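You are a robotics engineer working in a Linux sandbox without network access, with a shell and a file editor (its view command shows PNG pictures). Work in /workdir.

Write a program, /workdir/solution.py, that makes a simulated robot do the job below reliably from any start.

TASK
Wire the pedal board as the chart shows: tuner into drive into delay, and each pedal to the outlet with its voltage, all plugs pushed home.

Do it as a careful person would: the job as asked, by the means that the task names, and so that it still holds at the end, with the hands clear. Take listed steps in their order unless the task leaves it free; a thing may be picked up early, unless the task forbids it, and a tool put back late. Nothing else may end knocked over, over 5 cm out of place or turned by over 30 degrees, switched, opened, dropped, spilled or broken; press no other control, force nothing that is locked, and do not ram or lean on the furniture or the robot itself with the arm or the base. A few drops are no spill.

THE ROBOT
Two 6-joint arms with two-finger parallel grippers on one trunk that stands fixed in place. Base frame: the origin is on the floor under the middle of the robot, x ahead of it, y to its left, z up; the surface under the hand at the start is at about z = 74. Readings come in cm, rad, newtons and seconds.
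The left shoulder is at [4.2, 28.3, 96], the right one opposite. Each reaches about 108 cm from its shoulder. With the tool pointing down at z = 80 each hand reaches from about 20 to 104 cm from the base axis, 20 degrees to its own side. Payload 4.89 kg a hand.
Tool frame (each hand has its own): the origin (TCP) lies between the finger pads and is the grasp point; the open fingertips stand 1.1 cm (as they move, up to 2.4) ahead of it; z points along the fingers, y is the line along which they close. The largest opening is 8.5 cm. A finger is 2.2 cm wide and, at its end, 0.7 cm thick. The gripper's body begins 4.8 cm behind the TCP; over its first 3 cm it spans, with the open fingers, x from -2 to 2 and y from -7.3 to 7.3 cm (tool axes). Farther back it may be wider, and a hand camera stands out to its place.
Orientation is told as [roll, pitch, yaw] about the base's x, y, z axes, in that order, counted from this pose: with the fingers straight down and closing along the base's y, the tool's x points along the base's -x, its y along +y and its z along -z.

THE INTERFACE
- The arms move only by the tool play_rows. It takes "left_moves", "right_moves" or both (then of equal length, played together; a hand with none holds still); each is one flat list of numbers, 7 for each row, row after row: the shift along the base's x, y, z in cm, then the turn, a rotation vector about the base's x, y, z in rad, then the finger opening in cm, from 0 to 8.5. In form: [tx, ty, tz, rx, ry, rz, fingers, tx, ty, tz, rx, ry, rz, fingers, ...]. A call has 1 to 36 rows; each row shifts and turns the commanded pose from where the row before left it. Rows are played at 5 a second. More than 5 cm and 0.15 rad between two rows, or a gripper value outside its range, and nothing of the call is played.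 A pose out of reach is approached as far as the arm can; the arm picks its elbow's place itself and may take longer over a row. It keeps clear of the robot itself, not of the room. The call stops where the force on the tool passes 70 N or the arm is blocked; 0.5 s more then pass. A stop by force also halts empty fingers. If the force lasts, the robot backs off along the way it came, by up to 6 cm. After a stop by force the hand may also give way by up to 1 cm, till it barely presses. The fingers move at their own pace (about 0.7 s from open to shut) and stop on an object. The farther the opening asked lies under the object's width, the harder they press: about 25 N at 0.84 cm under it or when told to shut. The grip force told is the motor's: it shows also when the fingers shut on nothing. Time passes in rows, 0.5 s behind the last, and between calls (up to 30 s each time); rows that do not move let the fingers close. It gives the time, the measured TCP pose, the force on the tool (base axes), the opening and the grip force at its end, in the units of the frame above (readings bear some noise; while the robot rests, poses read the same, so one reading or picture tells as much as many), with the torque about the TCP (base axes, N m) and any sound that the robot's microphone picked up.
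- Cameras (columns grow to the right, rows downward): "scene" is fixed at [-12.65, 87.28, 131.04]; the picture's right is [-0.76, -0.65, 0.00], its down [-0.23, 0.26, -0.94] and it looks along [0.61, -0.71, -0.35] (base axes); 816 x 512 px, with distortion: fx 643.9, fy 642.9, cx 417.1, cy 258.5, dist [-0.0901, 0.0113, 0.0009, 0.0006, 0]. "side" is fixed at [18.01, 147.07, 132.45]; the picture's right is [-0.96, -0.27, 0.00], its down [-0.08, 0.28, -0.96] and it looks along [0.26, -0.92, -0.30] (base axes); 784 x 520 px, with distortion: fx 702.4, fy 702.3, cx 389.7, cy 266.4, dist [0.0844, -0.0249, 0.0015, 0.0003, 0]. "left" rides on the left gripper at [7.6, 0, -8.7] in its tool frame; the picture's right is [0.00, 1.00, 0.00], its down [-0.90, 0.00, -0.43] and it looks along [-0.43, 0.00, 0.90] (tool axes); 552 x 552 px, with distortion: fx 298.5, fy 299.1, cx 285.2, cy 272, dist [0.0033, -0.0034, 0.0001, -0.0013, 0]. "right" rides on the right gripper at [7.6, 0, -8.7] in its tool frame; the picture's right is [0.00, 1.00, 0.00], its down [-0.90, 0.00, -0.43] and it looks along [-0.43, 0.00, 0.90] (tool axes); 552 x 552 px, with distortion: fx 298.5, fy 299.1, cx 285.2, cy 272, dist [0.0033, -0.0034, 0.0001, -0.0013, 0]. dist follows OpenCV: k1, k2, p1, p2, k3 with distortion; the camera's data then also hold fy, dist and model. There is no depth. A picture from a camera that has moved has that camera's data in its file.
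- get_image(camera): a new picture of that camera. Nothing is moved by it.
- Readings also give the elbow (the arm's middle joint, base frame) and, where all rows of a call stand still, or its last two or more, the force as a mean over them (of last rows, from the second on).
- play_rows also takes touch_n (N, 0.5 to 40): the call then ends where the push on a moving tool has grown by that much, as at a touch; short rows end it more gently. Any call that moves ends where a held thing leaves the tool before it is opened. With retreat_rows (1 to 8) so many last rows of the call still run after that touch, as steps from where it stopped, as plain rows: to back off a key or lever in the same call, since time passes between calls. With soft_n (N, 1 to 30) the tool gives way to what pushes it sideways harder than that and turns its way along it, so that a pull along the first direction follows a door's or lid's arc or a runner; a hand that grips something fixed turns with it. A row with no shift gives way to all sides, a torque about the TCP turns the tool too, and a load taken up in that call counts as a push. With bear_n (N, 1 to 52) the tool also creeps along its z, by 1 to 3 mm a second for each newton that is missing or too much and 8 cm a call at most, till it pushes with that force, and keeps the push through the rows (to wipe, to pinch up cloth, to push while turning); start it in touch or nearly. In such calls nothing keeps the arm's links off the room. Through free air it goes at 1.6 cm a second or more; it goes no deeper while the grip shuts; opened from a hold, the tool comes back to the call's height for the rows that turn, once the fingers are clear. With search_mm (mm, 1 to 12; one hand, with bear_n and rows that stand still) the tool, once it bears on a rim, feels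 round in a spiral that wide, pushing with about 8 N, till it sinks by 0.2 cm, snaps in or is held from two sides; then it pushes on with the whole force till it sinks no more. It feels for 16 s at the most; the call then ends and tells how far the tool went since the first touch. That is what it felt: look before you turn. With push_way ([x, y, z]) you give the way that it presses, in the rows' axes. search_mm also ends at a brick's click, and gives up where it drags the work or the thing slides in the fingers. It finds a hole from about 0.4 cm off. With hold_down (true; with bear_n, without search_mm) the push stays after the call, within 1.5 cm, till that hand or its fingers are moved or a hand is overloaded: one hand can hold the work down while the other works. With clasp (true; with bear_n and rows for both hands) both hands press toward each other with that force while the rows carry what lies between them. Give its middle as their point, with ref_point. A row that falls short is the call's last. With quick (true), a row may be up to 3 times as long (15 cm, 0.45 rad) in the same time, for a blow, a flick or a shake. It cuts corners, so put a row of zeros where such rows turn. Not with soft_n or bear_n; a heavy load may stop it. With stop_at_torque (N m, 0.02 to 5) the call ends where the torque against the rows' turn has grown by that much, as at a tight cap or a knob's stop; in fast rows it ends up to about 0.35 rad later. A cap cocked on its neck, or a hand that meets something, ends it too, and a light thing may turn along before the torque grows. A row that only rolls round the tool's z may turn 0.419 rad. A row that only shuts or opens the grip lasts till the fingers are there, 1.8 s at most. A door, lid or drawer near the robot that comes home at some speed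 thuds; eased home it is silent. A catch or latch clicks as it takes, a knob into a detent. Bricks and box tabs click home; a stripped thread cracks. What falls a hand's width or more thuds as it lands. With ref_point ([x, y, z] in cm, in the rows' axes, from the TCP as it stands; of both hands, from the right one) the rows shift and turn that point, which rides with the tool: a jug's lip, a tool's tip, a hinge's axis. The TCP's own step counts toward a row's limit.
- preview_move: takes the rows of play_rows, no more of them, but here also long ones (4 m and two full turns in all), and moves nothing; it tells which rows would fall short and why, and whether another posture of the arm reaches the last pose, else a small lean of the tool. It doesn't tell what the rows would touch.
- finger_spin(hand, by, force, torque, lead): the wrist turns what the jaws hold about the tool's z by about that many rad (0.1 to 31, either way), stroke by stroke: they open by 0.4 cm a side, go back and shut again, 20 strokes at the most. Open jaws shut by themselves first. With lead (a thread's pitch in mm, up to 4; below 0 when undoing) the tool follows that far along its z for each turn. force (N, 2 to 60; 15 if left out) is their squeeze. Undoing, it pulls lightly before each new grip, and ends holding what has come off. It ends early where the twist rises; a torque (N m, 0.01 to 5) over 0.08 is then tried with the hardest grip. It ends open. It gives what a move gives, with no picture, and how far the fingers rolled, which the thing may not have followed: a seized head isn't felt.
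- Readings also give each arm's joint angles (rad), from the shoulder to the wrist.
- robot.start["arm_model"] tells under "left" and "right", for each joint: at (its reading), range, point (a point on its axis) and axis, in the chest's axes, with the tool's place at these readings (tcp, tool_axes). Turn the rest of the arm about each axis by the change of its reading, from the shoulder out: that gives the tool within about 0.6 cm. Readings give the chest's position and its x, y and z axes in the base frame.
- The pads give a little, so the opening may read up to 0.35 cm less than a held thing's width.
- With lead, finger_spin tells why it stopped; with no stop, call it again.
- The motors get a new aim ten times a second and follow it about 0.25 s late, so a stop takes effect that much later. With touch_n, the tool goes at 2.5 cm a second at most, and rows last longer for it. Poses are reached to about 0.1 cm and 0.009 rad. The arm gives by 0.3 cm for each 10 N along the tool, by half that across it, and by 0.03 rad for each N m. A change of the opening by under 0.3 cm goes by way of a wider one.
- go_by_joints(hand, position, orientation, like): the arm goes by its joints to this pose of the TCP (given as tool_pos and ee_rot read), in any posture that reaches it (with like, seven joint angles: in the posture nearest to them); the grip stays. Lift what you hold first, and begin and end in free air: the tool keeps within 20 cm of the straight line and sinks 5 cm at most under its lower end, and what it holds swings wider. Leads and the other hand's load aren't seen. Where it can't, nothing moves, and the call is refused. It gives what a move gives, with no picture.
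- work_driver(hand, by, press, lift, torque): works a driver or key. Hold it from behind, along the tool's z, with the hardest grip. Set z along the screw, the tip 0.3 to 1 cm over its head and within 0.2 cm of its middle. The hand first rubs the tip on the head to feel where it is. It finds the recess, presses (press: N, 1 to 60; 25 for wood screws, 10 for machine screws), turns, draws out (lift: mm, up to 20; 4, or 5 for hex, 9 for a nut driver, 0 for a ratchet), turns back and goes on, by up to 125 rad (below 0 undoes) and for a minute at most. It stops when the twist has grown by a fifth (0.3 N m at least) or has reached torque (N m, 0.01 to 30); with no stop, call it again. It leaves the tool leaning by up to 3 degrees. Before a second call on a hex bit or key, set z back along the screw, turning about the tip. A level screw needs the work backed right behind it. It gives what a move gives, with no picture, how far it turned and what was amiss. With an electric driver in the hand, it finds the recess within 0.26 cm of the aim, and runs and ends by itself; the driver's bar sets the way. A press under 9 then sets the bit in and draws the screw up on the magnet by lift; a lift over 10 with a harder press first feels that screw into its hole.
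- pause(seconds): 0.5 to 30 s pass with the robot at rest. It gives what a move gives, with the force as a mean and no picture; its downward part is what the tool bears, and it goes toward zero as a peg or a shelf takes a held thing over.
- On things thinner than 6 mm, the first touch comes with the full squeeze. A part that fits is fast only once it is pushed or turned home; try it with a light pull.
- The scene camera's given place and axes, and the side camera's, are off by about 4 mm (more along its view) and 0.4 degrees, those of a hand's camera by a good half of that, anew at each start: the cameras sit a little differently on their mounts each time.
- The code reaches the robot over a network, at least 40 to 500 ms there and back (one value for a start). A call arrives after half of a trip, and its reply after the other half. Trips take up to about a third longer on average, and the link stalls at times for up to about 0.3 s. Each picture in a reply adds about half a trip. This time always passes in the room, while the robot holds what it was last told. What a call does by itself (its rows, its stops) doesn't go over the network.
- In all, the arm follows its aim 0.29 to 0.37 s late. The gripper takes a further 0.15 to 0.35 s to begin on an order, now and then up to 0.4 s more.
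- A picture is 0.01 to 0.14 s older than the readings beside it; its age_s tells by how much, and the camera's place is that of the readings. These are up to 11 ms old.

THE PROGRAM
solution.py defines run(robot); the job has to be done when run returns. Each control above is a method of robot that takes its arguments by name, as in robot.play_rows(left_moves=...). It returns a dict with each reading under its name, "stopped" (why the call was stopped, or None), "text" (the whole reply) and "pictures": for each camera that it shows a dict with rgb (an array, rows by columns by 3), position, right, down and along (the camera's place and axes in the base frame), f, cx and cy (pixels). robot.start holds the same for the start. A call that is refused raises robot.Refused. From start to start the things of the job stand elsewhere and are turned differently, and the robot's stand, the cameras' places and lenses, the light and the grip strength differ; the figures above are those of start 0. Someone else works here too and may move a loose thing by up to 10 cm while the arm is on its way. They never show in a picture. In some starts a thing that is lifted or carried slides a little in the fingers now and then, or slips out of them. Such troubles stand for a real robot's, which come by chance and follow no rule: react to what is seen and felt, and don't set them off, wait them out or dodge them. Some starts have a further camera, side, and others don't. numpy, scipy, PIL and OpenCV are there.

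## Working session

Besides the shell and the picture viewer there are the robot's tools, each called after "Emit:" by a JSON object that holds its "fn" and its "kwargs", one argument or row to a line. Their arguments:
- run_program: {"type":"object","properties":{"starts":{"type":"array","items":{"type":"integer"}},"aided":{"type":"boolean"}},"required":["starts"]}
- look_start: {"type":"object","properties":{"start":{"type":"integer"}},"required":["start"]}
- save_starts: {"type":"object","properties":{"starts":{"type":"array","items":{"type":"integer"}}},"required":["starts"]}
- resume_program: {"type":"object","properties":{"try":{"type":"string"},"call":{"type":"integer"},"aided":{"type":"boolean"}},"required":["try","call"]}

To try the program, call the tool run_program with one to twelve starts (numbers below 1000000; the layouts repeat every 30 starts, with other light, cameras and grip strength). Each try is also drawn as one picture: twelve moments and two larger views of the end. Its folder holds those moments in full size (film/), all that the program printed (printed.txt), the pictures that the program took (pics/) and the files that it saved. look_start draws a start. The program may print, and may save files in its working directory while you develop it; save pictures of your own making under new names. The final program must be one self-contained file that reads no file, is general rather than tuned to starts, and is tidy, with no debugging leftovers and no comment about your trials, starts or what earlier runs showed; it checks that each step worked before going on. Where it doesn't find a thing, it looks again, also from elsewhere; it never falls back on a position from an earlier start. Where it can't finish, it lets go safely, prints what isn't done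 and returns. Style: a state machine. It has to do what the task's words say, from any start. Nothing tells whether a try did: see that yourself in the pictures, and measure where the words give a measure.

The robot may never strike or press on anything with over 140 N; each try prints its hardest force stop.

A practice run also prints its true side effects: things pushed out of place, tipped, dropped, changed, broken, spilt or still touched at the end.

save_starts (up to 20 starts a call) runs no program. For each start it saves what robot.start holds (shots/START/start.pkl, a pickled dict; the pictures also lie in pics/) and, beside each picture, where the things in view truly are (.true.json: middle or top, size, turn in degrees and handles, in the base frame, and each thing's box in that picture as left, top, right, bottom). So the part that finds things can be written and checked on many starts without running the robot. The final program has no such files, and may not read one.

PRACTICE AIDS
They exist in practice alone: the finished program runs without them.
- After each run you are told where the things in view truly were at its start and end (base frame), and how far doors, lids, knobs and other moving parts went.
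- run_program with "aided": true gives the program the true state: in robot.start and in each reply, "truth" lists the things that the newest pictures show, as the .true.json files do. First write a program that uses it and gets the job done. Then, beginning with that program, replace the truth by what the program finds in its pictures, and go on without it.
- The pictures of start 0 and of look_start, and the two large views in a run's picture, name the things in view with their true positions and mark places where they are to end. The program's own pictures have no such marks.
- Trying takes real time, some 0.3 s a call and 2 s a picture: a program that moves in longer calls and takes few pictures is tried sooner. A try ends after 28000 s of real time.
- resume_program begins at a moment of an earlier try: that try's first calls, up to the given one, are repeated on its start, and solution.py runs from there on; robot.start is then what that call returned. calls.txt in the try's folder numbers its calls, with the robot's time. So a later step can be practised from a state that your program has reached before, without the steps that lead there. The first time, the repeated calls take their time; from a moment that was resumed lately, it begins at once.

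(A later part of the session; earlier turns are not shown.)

```bash
cd /workdir && ls -la && ls dev dev/parts runs && wc -l dev/parts/*.py dev/x_dev.py && cat dev/build.sh
```

```text
total 92
drwxr-xr-x  7 agent agent  4096 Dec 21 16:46 .
drwxr-xr-x 22 root  root   4096 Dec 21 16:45 ..
drwxr-xr-x  3 agent agent  4096 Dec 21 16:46 dev
drwxr-xr-x  2 agent agent  4096 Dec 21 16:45 pics
drwxr-xr-x  8 agent agent  4096 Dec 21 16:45 runs
drwxr-xr-x 22 agent agent  4096 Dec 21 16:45 shots
-rw-r--r--  1 agent agent 64434 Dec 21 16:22 solution.py
drwxr-xr-x  3 agent agent  4096 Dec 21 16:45 start0
dev:
ba0.py
build.sh
geo.py
lib.py
lib0.py
m1.png
m2.png
mont.py
parts
simcal.py
t1.py
t10.py
t11.py
t2.py
t3.py
t4.py
t5.py
t6.py
t7.py
t8.py
t9.py
x_aided_old.py
x_dev.py

dev/parts:
a_base.py
b_leads.py
b_seat.py
c_arms.py
d_job.py

runs:
002_start0
003_start0
004_start1
004_start12
004_start19
004_start4
  316 dev/parts/a_base.py
  295 dev/parts/b_leads.py
   57 dev/parts/b_seat.py
  124 dev/parts/c_arms.py
  445 dev/parts/d_job.py
   33 dev/x_dev.py
 1270 total
#!/bin/bash
cd /workdir; cat dev/parts/[a-w]_*.py > solution.py; [ "$1" = final ] || cat dev/x_dev.py >> solution.py; python3 -c "import ast;ast.parse(open('solution.py').read())"; wc -l solution.py
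```

```bash
cd /workdir && cat dev/parts/a_base.py
```

```text
"""Wire the pedal board: tuner -> drive -> delay, and each pedal to the outlet with its voltage.

Lengths are in cm, angles in rad, forces in N. The hand cameras find the board and the leads;
every plug is then gripped from above, carried to its socket and pushed home.
"""
from collections import Counter
from dataclasses import dataclass

import cv2
import numpy as np
from scipy import ndimage, optimize
from scipy.spatial.transform import Rotation

HANDS = ("left", "right")
SIDE = {"left": 1.0, "right": -1.0}
UP = np.array([0.0, 0.0, 1.0])

# The board: where each socket lies along the row, to the left of the row's middle.
SOCKETS = {
    "tuner in": 21.9, "tuner 9V": 18.9, "tuner out": 15.9,
    "drive in": 9.7, "drive 18V": 6.7, "drive out": 3.7,
    "supply 9V": -3.1, "supply 12V": -6.1, "supply 18V": -9.1,
    "delay in": -15.9, "delay 12V": -18.9, "delay out": -21.9,
}
SOCKET_HEIGHT = 3.4
PEDAL_HEIGHT = 5.4
PLATE_HALF_WIDTH, PLATE_DEPTH = 26.3, 13.5
TABLE_FRONT = 30.0        # from the sockets to the table's near edge
TABLE_GUESS = 74.0

# The chart: the colour of each lead and the sockets it joins, left one first.
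CHART = (
    ("red", "tuner out", "drive in"),
    ("blue", "drive out", "delay in"),
    ("black", "drive 18V", "supply 18V"),
    ("black", "supply 12V", "delay 12V"),
    ("black", "tuner 9V", "supply 9V"),
)

# The hand.
OPEN = 8.5
FINGER_LENGTH = 2.36      # nearly shut fingertips, ahead of the TCP
FINGER_HALF_WIDTH = 1.1
FINGER_THICKNESS = 0.7
STIFFNESS = 28.0          # N for each cm that the arm is held back
WRIST_TURN = 2.4          # the largest yaw at which a hand is used
WRIST_HEIGHT = 24.2       # first wrist joint over the TCP, fingers down
ARM_LENGTH, WRIST_REACH, WRIST_OFFSET = 81.0, 10.0, 13.4


@dataclass(frozen=True)
class Shape:
    """A kind of plug. Places along it count from the front of its body towards its tip."""
    pin: float
    pin_radius: float
    body: float
    radius: float
    boot: float
    boot_radius: float
    cable_radius: float
    grip: float
    mark: float             # the middle of its thickest coloured part
    mark_radius: float

    @property
    def tail(self):
        return -self.body - self.boot

    @property
    def opening(self):
        return 2 * self.radius + 0.75


JACK = Shape(pin=3.0, pin_radius=0.32, body=3.6, radius=0.69, boot=1.0,
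             boot_radius=0.48, cable_radius=0.21, grip=-1.9, mark=-3.95, mark_radius=0.4)
BARREL = Shape(pin=0.95, pin_radius=0.275, body=2.8, radius=0.55, boot=1.05,
               boot_radius=0.37, cable_radius=0.15, grip=-1.6, mark=-1.4, mark_radius=0.55)
POWER_CABLE, TRACE_STEP = 36.0, 0.5
SHAPES = {"red": JACK, "blue": JACK, "black": BARREL}


def heading(yaw):
    return np.array([np.cos(yaw), np.sin(yaw), 0.0])


def leftward(yaw):
    return np.array([-np.sin(yaw), np.cos(yaw), 0.0])


def wrap(angle):
    return (angle + np.pi) % (2 * np.pi) - np.pi


def turn(yaw, pitch=0.0):
    return Rotation.from_euler("xyz", [0.0, pitch, yaw])


# ---------------------------------------------------------------------------------------------
# Cameras
# ---------------------------------------------------------------------------------------------

class View:
    """A hand camera's picture and pose. Its `mount` is the camera's offset from the TCP and a
    small turn of its axes, both in the camera's own frame."""

    OPEN_GRIPPER = np.array([[0, 402], [78, 380], [142, 306], [202, 306], [204, 368], [165, 445],
                             [195, 458], [375, 458], [405, 445], [366, 368], [368, 306],
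                             [428, 306], [492, 380], [552, 402], [552, 552], [0, 552]]) / 552.0

    def __init__(self, picture, tool, mount):
        self.picture, self.tool = picture, tool
        self.rgb = np.ascontiguousarray(picture["rgb"])
        u, _, vt = np.linalg.svd([picture["right"], picture["down"], picture["along"]])
        self.position = tool + mount[:3] @ (u @ vt)
        self.axes = Rotation.from_rotvec(np.array(mount[3:])).as_matrix() @ u @ vt

    @staticmethod
    def given_mount(picture, tool):
        axes = np.array([picture["right"], picture["down"], picture["along"]])
        return np.concatenate([axes @ (picture["position"] - tool), np.zeros(3)])

    def remounted(self, mount):
        return View(self.picture, self.tool, mount)

    def project(self, points):
        local = (np.asarray(points, float) - self.position) @ self.axes.T
        depth = np.maximum(local[..., 2], 1e-3)
        x, y = np.clip(local[..., 0] / depth, -2, 2), np.clip(local[..., 1] / depth, -2, 2)
        k1, k2, p1, p2, k3 = self.picture.get("dist", (0.0,) * 5)
        r2 = x * x + y * y
        radial = 1 + r2 * (k1 + r2 * (k2 + r2 * k3))
        xd = x * radial + 2 * p1 * x * y + p2 * (r2 + 2 * x * x)
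        yd = y * radial + p1 * (r2 + 2 * y * y) + 2 * p2 * x * y
        f = self.picture["f"]
        return np.stack([f * xd + self.picture["cx"],
                         self.picture.get("fy", f) * yd + self.picture["cy"]], axis=-1)

    def sample(self, points, image=None, order=cv2.INTER_CUBIC):
        """The picture's values at a 2-D array of points in the room."""
        pixels = self.project(points).astype(np.float32)
        image = self.rgb if image is None else image
        return cv2.remap(image, pixels[..., 0], pixels[..., 1], order).astype(np.float32)

    def sees(self, points):
        """Which of a 2-D array of points are in the picture and clear of the open gripper."""
        rows, columns = self.rgb.shape[:2]
        mask = np.zeros((rows, columns), np.uint8)
        mask[3:-3, 3:-3] = 1
        cv2.fillPoly(mask, [np.int32(self.OPEN_GRIPPER * [columns, rows])], 0)
        return self.sample(points, mask, cv2.INTER_NEAREST) > 0


class Grid:
    """A level grid of points: rows run along `yaw`, columns to the left of it."""

    def __init__(self, origin, yaw, ahead, across, step):
        self.origin, self.yaw, self.step = np.asarray(origin, float), yaw, step
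        self.ahead = np.arange(ahead[0], ahead[1] + step / 2, step)
        self.across = np.arange(across[0], across[1] + step / 2, step)
        self.points = (self.origin + self.ahead[:, None, None] * heading(yaw)
                       + self.across[None, :, None] * leftward(yaw))

    def cells(self, points):
        """The column and row on this grid of any points of the room."""
        offset = np.asarray(points)[..., :2] - self.origin[:2]
        return np.stack([offset @ leftward(self.yaw)[:2] - self.across[0],
                         offset @ heading(self.yaw)[:2] - self.ahead[0]], axis=-1) / self.step

    def read(self, image, points, outside=0.0):
        """The values of an image on this grid at any points of the room."""
        cells = self.cells(points)
        values = ndimage.map_coordinates(image, cells.reshape(-1, 2).T[::-1], order=1, cval=outside,
                                         output=np.float32)
        return values.reshape(cells.shape[:-1])

    def drawn(self, line, radius):
        """An image on this grid that is 1 within `radius` of a line of points, else 0."""
        image = np.zeros(self.points.shape[:2], np.uint8)
        cv2.polylines(image, [np.int32(np.round(self.cells(line)))], False, 1, max(1, round(2 * radius / self.step)))
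        return np.float32(image)


# ---------------------------------------------------------------------------------------------
# The board
# ---------------------------------------------------------------------------------------------

@dataclass
class Board:
    """The middle of the row of sockets, and the way in which plugs go in."""
    middle: np.ndarray
    yaw: float

    @property
    def table(self):
        return self.middle[2] - SOCKET_HEIGHT

    def socket(self, name):
        return self.middle + SOCKETS[name] * leftward(self.yaw)

    def place(self, ahead, across, height):
        return (self.middle + ahead * heading(self.yaw) + across * leftward(self.yaw)
                + (height - SOCKET_HEIGHT) * UP)

    def local(self, points):
        """How far points lie ahead of the sockets' face and to the left of its middle."""
        offset = np.asarray(points)[..., :2] - self.middle[:2]
        return offset @ heading(self.yaw)[:2], offset @ leftward(self.yaw)[:2]

    def distance(self, points):
        """How far points lie from the board, seen from above."""
        ahead, across = self.local(points)
        return np.hypot(np.maximum(np.maximum(-0.6 - ahead, ahead - PLATE_DEPTH), 0),
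                        np.maximum(np.abs(across) - PLATE_HALF_WIDTH, 0))


def spot_board(views):
    """A rough board from the tops of the purple drive and the green delay, or None."""
    grid = Grid([0, 0, TABLE_GUESS + PEDAL_HEIGHT], 0.0, (35, 115), (-60, 60), 0.25)
    found = {}
    for name in ("drive 18V", "delay 12V"):
        mask = np.zeros(grid.points.shape[:2], bool)
        for view in views:
            red, green, blue = np.moveaxis(view.sample(grid.points), -1, 0) + 10
            if name == "delay 12V":
                coloured = (green > 1.2 * red) & (green > 1.2 * blue)
            else:
                coloured = (red > 1.2 * green) & (blue > 1.1 * green)
            mask |= coloured & view.sees(grid.points)
        cover = cv2.blur(mask.astype(np.float32), (int(9 / grid.step), int(13 / grid.step)))
        found[name] = np.roll(cover, -int(round(SOCKETS[name] / grid.step)), axis=1)
    both = np.sqrt(np.maximum(found["drive 18V"] * found["delay 12V"], 0))
    row, column = np.unravel_index(np.argmax(both), both.shape)
    if both[row, column] < 0.25:
        return None
    return Board(grid.points[row, column] - [4.5, 0, PEDAL_HEIGHT - SOCKET_HEIGHT], 0.0)


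def match_sockets(view, board):
    """The board, moved to where its row of dark holes in bright rings fits the picture, or None."""
    grid = Grid(board.middle, board.yaw, (-9, 9), (-28, 28), 0.08)
    grey = cv2.cvtColor(view.rgb, cv2.COLOR_RGB2GRAY)
    ring = [view.sample(grid.points + 0.46 * (np.cos(a) * leftward(board.yaw) + np.sin(a) * UP), grey)
            for a in np.arange(8) * np.pi / 4]
    ring, hole = np.min(ring, axis=0), view.sample(grid.points, grey)
    contrast = np.clip((ring - hole) / (ring + hole + 20), 0, 0.2) * view.sees(grid.points)
    contrast = cv2.GaussianBlur(cv2.dilate(contrast, np.ones((5, 5))), (0, 0), 1.0)
    shifts = Grid(board.middle, board.yaw, (-5, 5), (-4.5, 4.5), 0.1).points
    best = (0.0, None)
    for yaw in board.yaw + np.arange(-0.16, 0.161, 0.01):
        score = sum(grid.read(contrast, shifts + across * leftward(yaw)) for across in SOCKETS.values())
        index = np.unravel_index(np.argmax(score), score.shape)
        if score[index] > best[0]:
            best = (score[index], Board(shifts[index], yaw))
    return best[1] if best[0] > 0.6 else None


def find_hole(view, board, name, reach):
    """The pixel of an empty socket's middle, looked for within `reach` of its place, or None."""
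    step, half = 0.025, 21
    span = np.arange(-reach - half * step, reach + (half + 0.5) * step, step)
    middle, side = board.socket(name), leftward(board.yaw)
    points = middle + span[:, None, None] * UP + span[None, :, None] * side
    ray = middle - view.position
    if ray @ heading(board.yaw) < 0.42 * np.linalg.norm(ray):
        return None
    radius = np.hypot(*np.mgrid[-half:half + 1, -half:half + 1]) * step
    template = np.clip((radius - 0.33) / 0.1, -1, 1).astype(np.float32)
    score = cv2.matchTemplate(view.sample(points).mean(axis=2), template, cv2.TM_CCOEFF_NORMED,
                              mask=(radius < 0.5).astype(np.float32))
    score = np.nan_to_num(score, nan=0.0, posinf=0.0, neginf=0.0)
    row, column = np.unravel_index(np.argmax(score), score.shape)
    if (score[row, column] < 0.9 or not 0 < min(row, column) <= max(row, column) < len(score) - 1
            or not view.sees(points[row:row + 2 * half, column:column + 2 * half]).all()):
        return None
    height = span[row + half] + step * peak_offset(score[row - 1:row + 2, column])
    across = span[column + half] + step * peak_offset(score[row, column - 1:column + 2])
    return view.project(middle + height * UP + across * side)


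def peak_offset(three):
    return 0.5 * (three[0] - three[2]) / min(three[0] - 2 * three[1] + three[2], -1e-9)


def calibrate(shots, board, mounts):
    """Fit the board and both cameras' mounts to the holes in `shots`, pairs of hand and view.

    Returns the board, the mounts and, for each hand, in how many of its views the fit holds.
    """
    def unpack(values):
        return Board(values[:3], values[3]), {"left": values[4:10], "right": values[10:16]}

    def misses(values):
        trial, trial_mounts = unpack(values)
        return [view.remounted(trial_mounts[hand]).project([trial.socket(name) for name in holes])
                - np.array(list(holes.values())) for hand, view, holes in sightings]

    def residuals(values):
        return np.concatenate([miss.ravel() / 0.3 for miss in misses(values)] + [(values - guess) / spread])

    guess = np.concatenate([board.middle[:2], [TABLE_GUESS + SOCKET_HEIGHT, board.yaw],
                            mounts["left"], mounts["right"]])
    spread = np.concatenate([[2.0, 2.0, 0.5, 0.1], np.tile([0.3] * 3 + [0.004] * 3, 2)])
    values = guess
    for reach in (1.0, 0.6, 0.35):
        board, mounts = unpack(values)
        sightings = []
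        for hand, view in shots:
            holes = {name: find_hole(view.remounted(mounts[hand]), board, name, reach) for name in SOCKETS}
            holes = {name: pixel for name, pixel in holes.items() if pixel is not None}
            if holes:
                sightings.append((hand, view, holes))
        values = optimize.least_squares(residuals, values, loss="soft_l1", x_scale=spread).x
    good = dict.fromkeys(HANDS, 0)
    for (hand, _, _), miss in zip(sightings, misses(values)):
        good[hand] += int(np.sum(np.linalg.norm(miss, axis=1) < 0.8) >= 2)
    return *unpack(values), good
```

```bash
cd /workdir && cat dev/parts/b_leads.py
```

```text
# ---------------------------------------------------------------------------------------------
# The leads
# ---------------------------------------------------------------------------------------------

@dataclass
class Plug:
    """A loose plug: the front of its body, and the way its tip points."""
    colour: str
    front: np.ndarray
    yaw: float
    score: float = 0.0

    @property
    def shape(self):
        return SHAPES[self.colour]

    def at(self, along):
        return self.front + along * heading(self.yaw)

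    def grip(self):
        """Where the fingers take it: x, y and yaw."""
        return np.array([*self.at(self.shape.grip)[:2], self.yaw])

    def distance(self, points):
        """How far points lie from the plug's axis, between its tip and the start of its cable."""
        offset = np.asarray(points)[..., :2] - self.front[:2]
        along = offset @ heading(self.yaw)[:2]
        return np.hypot(along - np.clip(along, self.shape.tail - 1.0, self.shape.pin), offset @ leftward(self.yaw)[:2])


def patch(along, across, step=0.2):
    """Points (along, across) that fill two ranges; `across` is mirrored to both sides."""
    alongs, acrosses = (np.linspace(*span, int(np.ptp(span) / step + 1.5)) for span in (along, across))
    return np.array([(a, b) for a in alongs for b in np.unique([acrosses, -acrosses])])


# How plugs look from above: the shade, its weight, and where along and across the plug it shows.
LOOKS = {
    BARREL: (("own", 0.6, patch((-2.65, -0.15), (0.0, 0.4))),
             ("coloured", 0.35, patch((-2.65, -0.15), (0.0, 0.4))),
             ("own", 0.25, patch((-0.35, -0.15), (0.0, 0.4))),
             ("own", 0.2, patch((-4.8, -2.9), (0.0, 0.0))),
             ("own", -0.3, patch((-2.65, -0.15), (0.72, 0.92))),
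             ("own", -0.35, patch((0.15, 1.35), (0.0, 0.4), 0.3)),
             ("own", -0.2, patch((-4.2, -3.0), (0.55, 0.55))),
             ("out of view", -0.8, patch((-3.5, 1.0), (0.0, 2.0), 0.7))),
    JACK: (("own", 0.45, patch((-4.1, -3.72), (0.0, 0.33), 0.12)),
           ("own", 0.3, patch((-6.4, -4.2), (0.0, 0.1))),
           ("own", -0.6, patch((-3.48, -2.9), (0.0, 0.33), 0.12)),
           ("own", -0.25, patch((-6.0, -4.7), (0.42, 0.62))),
           ("own", -0.2, patch((-4.3, -3.7), (0.65, 0.65))),
           ("black", -0.3, patch((-3.4, -0.4), (0.0, 0.2))),
           ("steel", 0.3, patch((0.3, 2.7), (0.0, 0.2))),
           ("steel", -0.3, patch((0.3, 2.7), (0.5, 0.7))),
           ("out of view", -0.6, patch((-3.6, -1.0), (0.0, 0.4), 0.4))),
}


def laid_out(points, poses):
    """The places (x, y) of `points` (along, across) for each of `poses` (x, y, yaw)."""
    cos, sin = np.cos(poses[:, 2:]), np.sin(poses[:, 2:])
    return np.stack([poses[:, :1] + cos * points[:, 0] - sin * points[:, 1],
                     poses[:, 1:2] + sin * points[:, 0] + cos * points[:, 1]], axis=-1)


def lattice(*spans):
    return np.stack(np.meshgrid(*spans, indexing="ij"), axis=-1).reshape(-1, len(spans))


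def ramp(values, low, high):
    return np.clip((values - low) / (high - low), 0, 1).astype(np.float32)


def shades_of(rgb, ground):
    """How black, red, blue or steel grey pixels are, against the colour of the table around them."""
    red, _, blue = np.moveaxis((rgb + 4) / (ground + 4.0), -1, 0)
    cool = (blue - red) / (blue + red)
    shades = {"red": ramp(-cool, 0.1, 0.3) * ramp(red, 0.4, 0.6),
              "blue": ramp(cool, 0.17, 0.33) * ramp(blue, 0.3, 0.5)}
    shades["coloured"] = cv2.dilate(np.maximum(shades["red"], shades["blue"]), np.ones((3, 3)))
    shades["black"] = ramp(1 - red + 1.5 * np.clip(cool, 0, 0.13), 0.33, 0.65) * (1 - shades["coloured"])
    shades["steel"] = ramp(cool, 0.01, 0.08) * (1 - np.maximum(shades["coloured"], shades["black"]))
    return shades


class Table:
    """A view laid flat on the table. `filled` gives the colour of the plug in each socket."""

    def __init__(self, view, board, filled, mistakes=()):
        self.view, self.board, self.filled = view, board, filled
        height = view.position[2] - board.table
        ahead, across = board.local(view.position)
        self.grid = Grid(board.place(0, across, 0.6), board.yaw,
                         (ahead - 0.8 * height, min(ahead + 1.2 * height, PLATE_DEPTH)), (-height, height),
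                         height / 360)
        points = self.grid.points
        in_view = view.sees(points)
        self.seen = in_view.copy()
        for level in (0.0, 0.5 * PEDAL_HEIGHT, PEDAL_HEIGHT):
            self.seen &= board.distance(points + (view.position - points) * level / height) > 0
        for name, colour in filled.items():
            shape = SHAPES[colour]
            ends = [self.apparent(board.socket(name) + along * heading(board.yaw)) for along in (0, shape.tail)]
            self.seen &= self.grid.drawn(ends, 1.3 * shape.radius + 0.15) == 0
        rgb = np.clip(view.sample(points), 0, 255)
        usual = np.percentile(rgb[self.seen], 70, axis=0)
        ground = cv2.medianBlur(np.uint8(np.where(self.seen[..., None], rgb, usual)),
                                int(2.5 / self.grid.step) * 2 + 1)
        self.shades = {name: shade * self.seen for name, shade in shades_of(rgb, ground).items()}
        self.shades["out of view"] = np.float32(~in_view)
        red = cv2.GaussianBlur(np.where(self.seen, rgb[..., 0], ground[..., 0]), (0, 0), 0.05 / self.grid.step) + 4
        disc = cv2.getStructuringElement(cv2.MORPH_ELLIPSE, (int(0.5 / self.grid.step) * 2 + 1,) * 2)
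        self.shades["thin"] = ramp(1 - red / cv2.morphologyEx(red, cv2.MORPH_CLOSE, disc), 0.2, 0.45)
        self.loose = {colour: [plug for plug in self.plugs(colour)
                               if all(np.linalg.norm(plug.at(plug.shape.mark) - place) > 1.5 for place in mistakes)]
                      for colour in SHAPES}

    def apparent(self, point):
        """Where on the grid a point above the table shows."""
        ray = point - self.view.position
        return self.view.position + ray * (self.grid.origin[2] - self.view.position[2]) / ray[2]

    def likeness(self, colour, poses):
        shape = SHAPES[colour]
        return sum(weight * self.grid.read(self.shades[colour if shade == "own" else shade],
                                           laid_out(points - [shape.mark, 0], poses)).mean(axis=1)
                   for shade, weight, points in LOOKS[shape])

    def plugs(self, colour):
        """The loose plugs of one colour, likeliest first."""
        shape = SHAPES[colour]
        stride = int(round(0.25 / self.grid.step))
        thick = cv2.GaussianBlur(self.shades[colour], (0, 0), 0.5 * shape.mark_radius / self.grid.step)
        thick[self.grid.ahead < -TABLE_FRONT] = 0
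        spots = self.grid.points[::stride, ::stride][thick[::stride, ::stride] > 0.6][:, :2]
        poses = lattice(np.arange(len(spots)), np.arange(-np.pi, np.pi, np.pi / 16))
        poses = np.column_stack([spots[poses[:, 0].astype(int)], poses[:, 1]])
        scores = self.likeness(colour, poses)
        found = []
        while len(scores) and scores.max() > 0.45:
            plug = self.refined(colour, poses[np.argmax(scores)])
            apart = plug.distance(poses[:, :2]) > 0.7
            apart[np.argmax(scores)] = False
            poses, scores = poses[apart], scores[apart]
            if plug.score > 0.58 and all(other.distance(plug.at(shape.mark)) > 0.6 for other in found):
                found.append(plug)
        return sorted(found, key=lambda plug: -plug.score)

    def refined(self, colour, pose):
        """The plug that fits best near a pose: the place of its mark (x, y), and its yaw."""
        for size in (0.12, 0.06, 0.03):
            poses = pose + lattice(*[np.arange(-2, 3)] * 3) * size * [1, 1, 0.5]
            scores = self.likeness(colour, poses)
            pose = poses[np.argmax(scores)]
        shape = SHAPES[colour]
        front = np.array([*pose[:2], self.board.table + shape.radius]) - shape.mark * heading(pose[2])
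        return Plug(colour, front, wrap(pose[2]), float(scores.max()))

    def strands(self, colour, start, yaw, length):
        """Follow a cable from `start`, keeping the many likeliest smooth paths.

        Returns, for each step of the way, the paths' ends (x, y, yaw, bend), their scores and
        the indices of the paths that they continue.
        """
        own, other = self.shades[colour], self.shades["coloured" if colour == "black" else "black"]
        ridge = cv2.GaussianBlur(own, (0, 0), 0.07 / self.grid.step) - 0.5 * cv2.GaussianBlur(own, (0, 0), 0.6 / self.grid.step)
        evidence = np.maximum(ramp(ridge, 0.0, 0.6), np.maximum(0.6 * other, 0.35 * ~self.seen))
        ends, scores, steps = np.array([[*start[:2], yaw, 0.0]]), np.zeros(1), []
        changes = np.array([0.0, -0.04, 0.04, -0.12, 0.12])
        for _ in range(int(length / TRACE_STEP)):
            parents = np.repeat(np.arange(len(ends)), len(changes))
            change = np.tile(changes, len(ends))
            bends = ends[parents, 3] + change
            yaws = ends[parents, 2] + bends
            places = ends[parents, :2] + TRACE_STEP * np.column_stack([np.cos(yaws), np.sin(yaws)])
            scores = scores[parents] + self.grid.read(evidence, places, 0.35) - 12 * change ** 2 - 3 * bends ** 2
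            order = np.argsort(-scores)
            cells = np.round(np.column_stack([places / 0.2, yaws / 0.1, bends / 0.08])).astype(np.int64)
            _, first = np.unique(cells[order] @ [1 << 36, 1 << 24, 1 << 12, 1], return_index=True)
            keep = order[np.sort(first)[:1500]]
            ends, scores = np.column_stack([places, yaws, bends])[keep], scores[keep]
            steps.append((ends, scores, parents[keep]))
        return steps

    @staticmethod
    def strand(steps, index):
        """The points of the path that ends at `index` of the last of `steps`."""
        points = []
        for ends, _, parents in reversed(steps):
            points.append(ends[index, :3])
            index = parents[index]
        return np.array(points[::-1])

    def cable(self, plug, length):
        """The first stretch of a loose plug's cable, as rows of x, y and yaw."""
        return self.strand(self.strands(plug.colour, plug.at(plug.shape.tail), plug.yaw + np.pi, length), 0)

    def links(self, plug, others):
        """How well the black cable of `plug` runs, at its full length, into each of `others`."""
        steps = self.strands("black", plug.at(BARREL.tail), plug.yaw + np.pi, POWER_CABLE + 6)
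        fits = np.zeros(len(others))
        for count, (ends, scores, _) in enumerate(steps, 1):
            for index, other in enumerate(others):
                arrived = ((np.linalg.norm(ends[:, :2] - other.at(BARREL.tail)[:2], axis=1) < 0.45)
                           & (np.abs(wrap(ends[:, 2] - other.yaw)) < 0.5))
                if arrived.any():
                    fit = scores[arrived].max() / count - 0.003 * (count * TRACE_STEP - POWER_CABLE) ** 2
                    fits[index] = max(fits[index], fit)
        return fits

    def pairings(self, ends):
        """All ways to pair the ends of black leads, each with how well it fits; the best first."""
        fits = np.array([self.links(end, ends) for end in ends])
        scores = np.minimum([end.score for end in ends], 0.9)
        worth = np.maximum(fits, fits.T) - 0.5 + 0.5 * (scores[:, None] + scores - 1.8)

        def ways(left):
            if len(left) < 2:
                yield 0.0, ()
                return
            yield from ways(left[1:])
            for other in left[1:]:
                if worth[left[0], other] > 0:
                    for total, pairs in ways([index for index in left[1:] if index != other]):
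                        yield total + worth[left[0], other], ((left[0], other), *pairs)

        return sorted(ways(list(range(len(ends)))), reverse=True)

    def partner(self, socket):
        """The loose plug of the black lead that is in `socket`, and by how much it beats others."""
        tail = self.apparent(self.board.socket(socket) + BARREL.tail * heading(self.board.yaw))
        ends = [Plug("black", tail - BARREL.tail * heading(self.board.yaw), self.board.yaw, 1.0)]
        ends += self.loose["black"][:7]
        pairings = self.pairings(ends)
        totals = {}
        for total, pairs in pairings:
            totals.setdefault(dict(pairs).get(0), total)
        (best, total), *rest = totals.items()
        if best is not None:
            return ends[best], total - rest[0][1]
        single = [end for index, end in enumerate(ends)
                  if index and end.score > 0.8 and not any(index in pair for pair in pairings[0][1])
                  and np.linalg.norm(end.at(BARREL.tail) - tail) < POWER_CABLE]
        return (single[0], 0.0) if len(single) == 1 else (None, 0.0)

    def leads(self, colour):
        """The leads of one colour that show with both their plugs, the left plug first."""
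        plugs = self.loose[colour][:8]
        if len(plugs) < 2:
            return []
        pairs = self.pairings(plugs)[0][1] if colour == "black" else [(0, 1)]
        return [sorted((plugs[index] for index in pair), key=lambda plug: -self.board.local(plug.front)[1])
                for pair in pairs]

    def room(self, plug, cable):
        """How far each place is from anything but this plug and this stretch of its cable."""
        shape, drawn = plug.shape, self.grid.drawn
        own = (drawn([plug.at(shape.tail + 0.6), plug.at(-0.3)], shape.radius + 0.3)
               + drawn([plug.front, plug.at(shape.pin - 0.2)], shape.pin_radius + 0.35)
               + drawn([plug.at(shape.tail)[:2], *cable[:, :2]], shape.cable_radius + 0.4)) > 0
        things = (self.shades["thin"] > 0.5) & ~own
        for colour in ("red", "blue"):
            things |= (self.shades[colour] > 0.5) & ~(own & (colour == plug.colour))
        _, labels, stats, _ = cv2.connectedComponentsWithStats(np.uint8(things))
        things &= stats[labels, cv2.CC_STAT_AREA] * self.grid.step ** 2 > 0.15
        for other in sum(self.loose.values(), []):
            if other.score > 0.75 and plug.distance(other.at(other.shape.mark)) > 0.6:
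                things |= drawn([other.at(0.5 - other.shape.body), other.at(-0.5)], other.shape.radius) > 0
        return cv2.distanceTransform(np.uint8(self.seen & ~things), cv2.DIST_L2, 3) * self.grid.step

    def clearance(self, room, poses, opening, shape=None):
        """The room around fingers at `poses`, and around a plug between them; below 0, the overlap."""
        places = [patch((-FINGER_HALF_WIDTH, FINGER_HALF_WIDTH), (0.0, opening / 2 + FINGER_THICKNESS), 0.25)]
        if shape:
            places += [patch((-shape.body - 0.2, 0.0), (0.0, shape.radius + 0.45), 0.3) - [shape.grip, 0],
                       patch((0.0, shape.pin + 0.3), (0.0, shape.pin_radius + 0.5), 0.3) - [shape.grip, 0]]
        rooms = self.grid.read(room, laid_out(np.vstack(places), poses))
        return np.where(self.hand_fits(poses), rooms.min(axis=1) - 2 * np.mean(rooms < 0.05, axis=1), -5.0)

    def hand_fits(self, poses):
        """Whether the wider parts of a hand at table height keep off the pedals and seated plugs."""
        fits = self.board.distance(laid_out(patch((-1.3, 1.3), (0.0, 4.0), 0.7), poses)).min(axis=1) > 0
        ahead, across = self.board.local(laid_out(patch((-1.3, 1.3), (0.0, 2.6), 0.5), poses))
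        for name, colour in self.filled.items():
            shape = SHAPES[colour]
            fits &= ~((ahead > shape.tail) & (np.abs(across - SOCKETS[name]) < shape.radius)).any(axis=1)
        return fits

    def is_free(self, plug):
        """Whether a plug can be gripped and lifted with nothing else in the fingers."""
        room = self.room(plug, self.cable(plug, 5))
        clearance = self.clearance(room, plug.grip()[None], plug.shape.opening, plug.shape)[0]
        return clearance > 0.05 and abs(plug.yaw) < WRIST_TURN
```

```bash
cd /workdir && cat dev/parts/b_seat.py dev/parts/c_arms.py
```

```text
def outline(shape):
    """A plug's front and rear edge as seen from behind and above: their points and normals."""
    def rim(along, radius, angles, normal):
        points = np.column_stack([np.full(len(angles), along), radius * np.sin(angles), radius * np.cos(angles)])
        return points, np.tile(normal, (len(angles), 1))

    spread = np.linspace(-0.8, 0.8, 7)
    if shape is BARREL:
        return (rim(0.0, shape.radius, spread, [0.7, 0, 0.7]),
                rim(0.06 - shape.body, shape.radius, np.array([-2.1, -1.95, 1.95, 2.1]), [-0.9, 0, -0.4]))
    dome = np.column_stack([0.64 * np.cos(spread), np.sin(spread), 0.77 * np.cos(spread)])
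    return (([shape.pin - shape.pin_radius, 0, 0] + shape.pin_radius * dome, dome),
            rim(0.15 - shape.body, shape.boot_radius, spread, [0.9, 0, 0.4]))


def find_edge(view, front, yaw, edge, span):
    """How far ahead of its expected place an edge of a plug shows, within `span`; and its contrast."""
    points, normals = edge
    warm = np.log(cv2.GaussianBlur(view.rgb[..., :2].mean(axis=2).astype(np.float32), (0, 0), 0.8) + 20)
    shifts = lattice(np.arange(*span, 0.03), [-0.06, 0.0, 0.06], [0.0])
    inner, outer = (view.sample(front + (shifts[:, None] + points + side * normals) @ turn(yaw).as_matrix().T,
                                warm, cv2.INTER_LINEAR) for side in (-0.13, 0.01))
    contrast = np.mean(outer - inner, axis=1)
    best = np.argmax(contrast / (1 + 0.6 * np.abs(shifts[:, 0])))
    return shifts[best, 0], contrast[best]


def find_held(view, front, yaw, shape):
    """How far a held plug is off its expected place: ahead, up, and its slope. None if far off."""
    shifts, effects = [], []
    for edge in outline(shape):
        shift, contrast = find_edge(view, front, yaw, edge, (-1.5, 1.5))
        ray = front + turn(yaw).apply(edge[0].mean(axis=0)) - view.position
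        run = ray @ heading(yaw) / -ray[2]
        if contrast > 0.12:
            shifts.append(shift)
            effects.append([1.0, run, run * (edge[0][:, 0].mean() - shape.grip)])
    if not shifts or np.max(np.abs(shifts)) > 1.3:
        return None
    if np.max(np.abs(shifts)) < 0.2:
        return np.zeros(3)
    effects, spread = np.array(effects), np.diag([0.3, 0.25, 0.05]) ** 2
    return spread @ effects.T @ np.linalg.solve(effects @ spread @ effects.T + 0.08 ** 2 * np.eye(len(shifts)), shifts)


def find_gap(view, board, name, colour):
    """How far the plug in a socket stands out from home, or None if no plug shows there."""
    shape = SHAPES[colour]
    shift, contrast = find_edge(view, board.socket(name), board.yaw, outline(shape)[1], (-shape.pin, 0.3))
    grid = Grid(board.socket(name), board.yaw, (-9, -1), (-3, 3), 0.08)
    rgb = view.sample(grid.points)
    shade = shades_of(rgb, np.percentile(rgb.reshape(-1, 3), 70, axis=0))[colour]
    mark = np.array([[*(board.socket(name) + (shift + shape.mark) * heading(board.yaw))[:2], board.yaw]])
    present = grid.read(shade, laid_out(patch((-0.6, 0.1), (0.0, 0.25)), mark)).mean() > 0.4
    return -shift if present and contrast > 0.1 else None

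# ---------------------------------------------------------------------------------------------
# The arms
# ---------------------------------------------------------------------------------------------

@dataclass
class Pose:
    position: np.ndarray
    yaw: float = 0.0
    pitch: float = 0.0

    def shifted(self, shift):
        return Pose(self.position + shift, self.yaw, self.pitch)

    def at_height(self, z):
        return self.shifted((z - self.position[2]) * UP)


class Arms:
    """Moves the hands through poses, and keeps track of what they were last told."""

    def __init__(self, robot):
        self.robot, self.reading = robot, robot.start
        self.mounts = {hand: View.given_mount(robot.start["pictures"][hand], self.position(hand))
                       for hand in HANDS}
        self.openings = {hand: min(self.width(hand), OPEN) for hand in HANDS}
        self.aims = {hand: self.pose(hand) for hand in HANDS}
        self.told_turns = {hand: self.rotation(hand) for hand in HANDS}
        self.astray = set()
        self.snapped = False
        chest = np.array(robot.start["chest position"])
        axes = np.array(robot.start["chest axes"])
        self.bases = {hand: chest + robot.start["arm_model"][hand]["point"][0] @ axes for hand in HANDS}

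    def position(self, hand):
        return np.array(self.reading[hand + "_tool_pos"], float)

    def rotation(self, hand):
        return Rotation.from_euler("xyz", self.reading[hand + "_ee_rot"])

    def pose(self, hand):
        _, pitch, yaw = self.reading[hand + "_ee_rot"]
        return Pose(self.position(hand), yaw, pitch)

    def width(self, hand):
        return self.reading[hand + "_gripper_width"]

    def force(self, hand):
        return np.array(self.reading.get(hand + "_mean force", self.reading[hand + "_force"]), float)

    def slack(self, hand, pose):
        """How much farther than `pose` the arm could stretch; below 0 it is out of reach."""
        tool = turn(pose.yaw, pose.pitch).apply(UP)
        wrist = pose.position + (WRIST_HEIGHT - WRIST_REACH) * tool - self.bases[hand]
        radial = np.sqrt(max(wrist[0] ** 2 + wrist[1] ** 2 - WRIST_OFFSET ** 2, 1.0))
        return ARM_LENGTH - np.hypot(radial - WRIST_REACH, wrist[2] + WRIST_REACH)

    def look(self, hand):
        reply = self.listen(self.robot.get_image(camera=hand))
        return View(reply["pictures"][hand], self.position(hand), self.mounts[hand])

    def listen(self, reply):
        self.snapped |= "snap" in str(reply.get("heard"))
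        return reply

    def move(self, paths, openings=None, step=4.5, rest=0, **options):
        """Take each hand in `paths` through its list of poses. True unless the move was stopped."""
        self.openings.update(openings or {})
        tracks = {hand: self.track(self.aims[hand], path, step) for hand, path in paths.items()}
        count = max(len(track) for track in tracks.values()) + rest
        tracks = {hand: track + track[-1:] * (count - len(track)) for hand, track in tracks.items()}
        for first in range(0, count, 36):
            parts = {hand: track[first:first + 36] for hand, track in tracks.items()}
            rows = {hand + "_moves": self.rows(hand, part) for hand, part in parts.items()}
            self.reading = self.listen(self.robot.play_rows(**rows, **options))
            stopped = self.reading["stopped"] is not None
            for hand, part in parts.items():
                self.take_note(hand, part[-1], stopped)
            if stopped:
                return False
        return True

    def grip(self, hand, opening):
        self.move({hand: [self.aims[hand]]}, {hand: opening})
        return self.width(hand)

    @staticmethod
    def track(start, path, step):
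        """Poses along a path, one for each row."""
        track = []
        for goal in path:
            shift, yaw, pitch = goal.position - start.position, goal.yaw - start.yaw, goal.pitch - start.pitch
            count = int(max(1, np.ceil(np.linalg.norm(shift) / step), np.ceil(np.hypot(yaw, pitch) / 0.13)))
            track += [Pose(start.position + part * shift, start.yaw + part * yaw, start.pitch + part * pitch)
                      for part in np.arange(1, count + 1) / count]
            start = goal
        return track

    def rows(self, hand, track):
        rows, position, rotation = [], self.aims[hand].position, self.told_turns[hand]
        for pose in track:
            twist = (turn(pose.yaw, pose.pitch) * rotation.inv()).as_rotvec()
            twist *= min(1.0, 0.149 / max(np.linalg.norm(twist), 1e-9))
            rows += [*(pose.position - position), *twist, self.openings[hand]]
            position, rotation = pose.position, Rotation.from_rotvec(twist) * rotation
        return [float(value) for value in rows]

    def take_note(self, hand, goal, stopped):
        """Update the commanded pose: it is the goal, unless the hand shows that it is not."""
        miss = self.position(hand) - goal.position
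        free = np.linalg.norm(self.force(hand)) < 2.5
        if stopped or (free and (hand in self.astray or np.linalg.norm(miss) > 0.5)):
            self.astray = self.astray | {hand} if stopped else self.astray - {hand}
            pose = self.pose(hand)
            if abs(pose.yaw - goal.yaw) > np.pi and abs(pose.yaw) > 2.5:
                pose.yaw = goal.yaw + wrap(pose.yaw - goal.yaw)
            self.aims[hand], self.told_turns[hand] = pose, self.rotation(hand)
            return
        self.aims[hand], self.told_turns[hand] = goal, turn(goal.yaw, goal.pitch)
        if free:
            self.aims[hand] = goal.shifted(0.25 * miss)
            twist = (self.rotation(hand) * self.told_turns[hand].inv()).as_rotvec()
            self.told_turns[hand] = Rotation.from_rotvec(0.25 * twist) * self.told_turns[hand]
```

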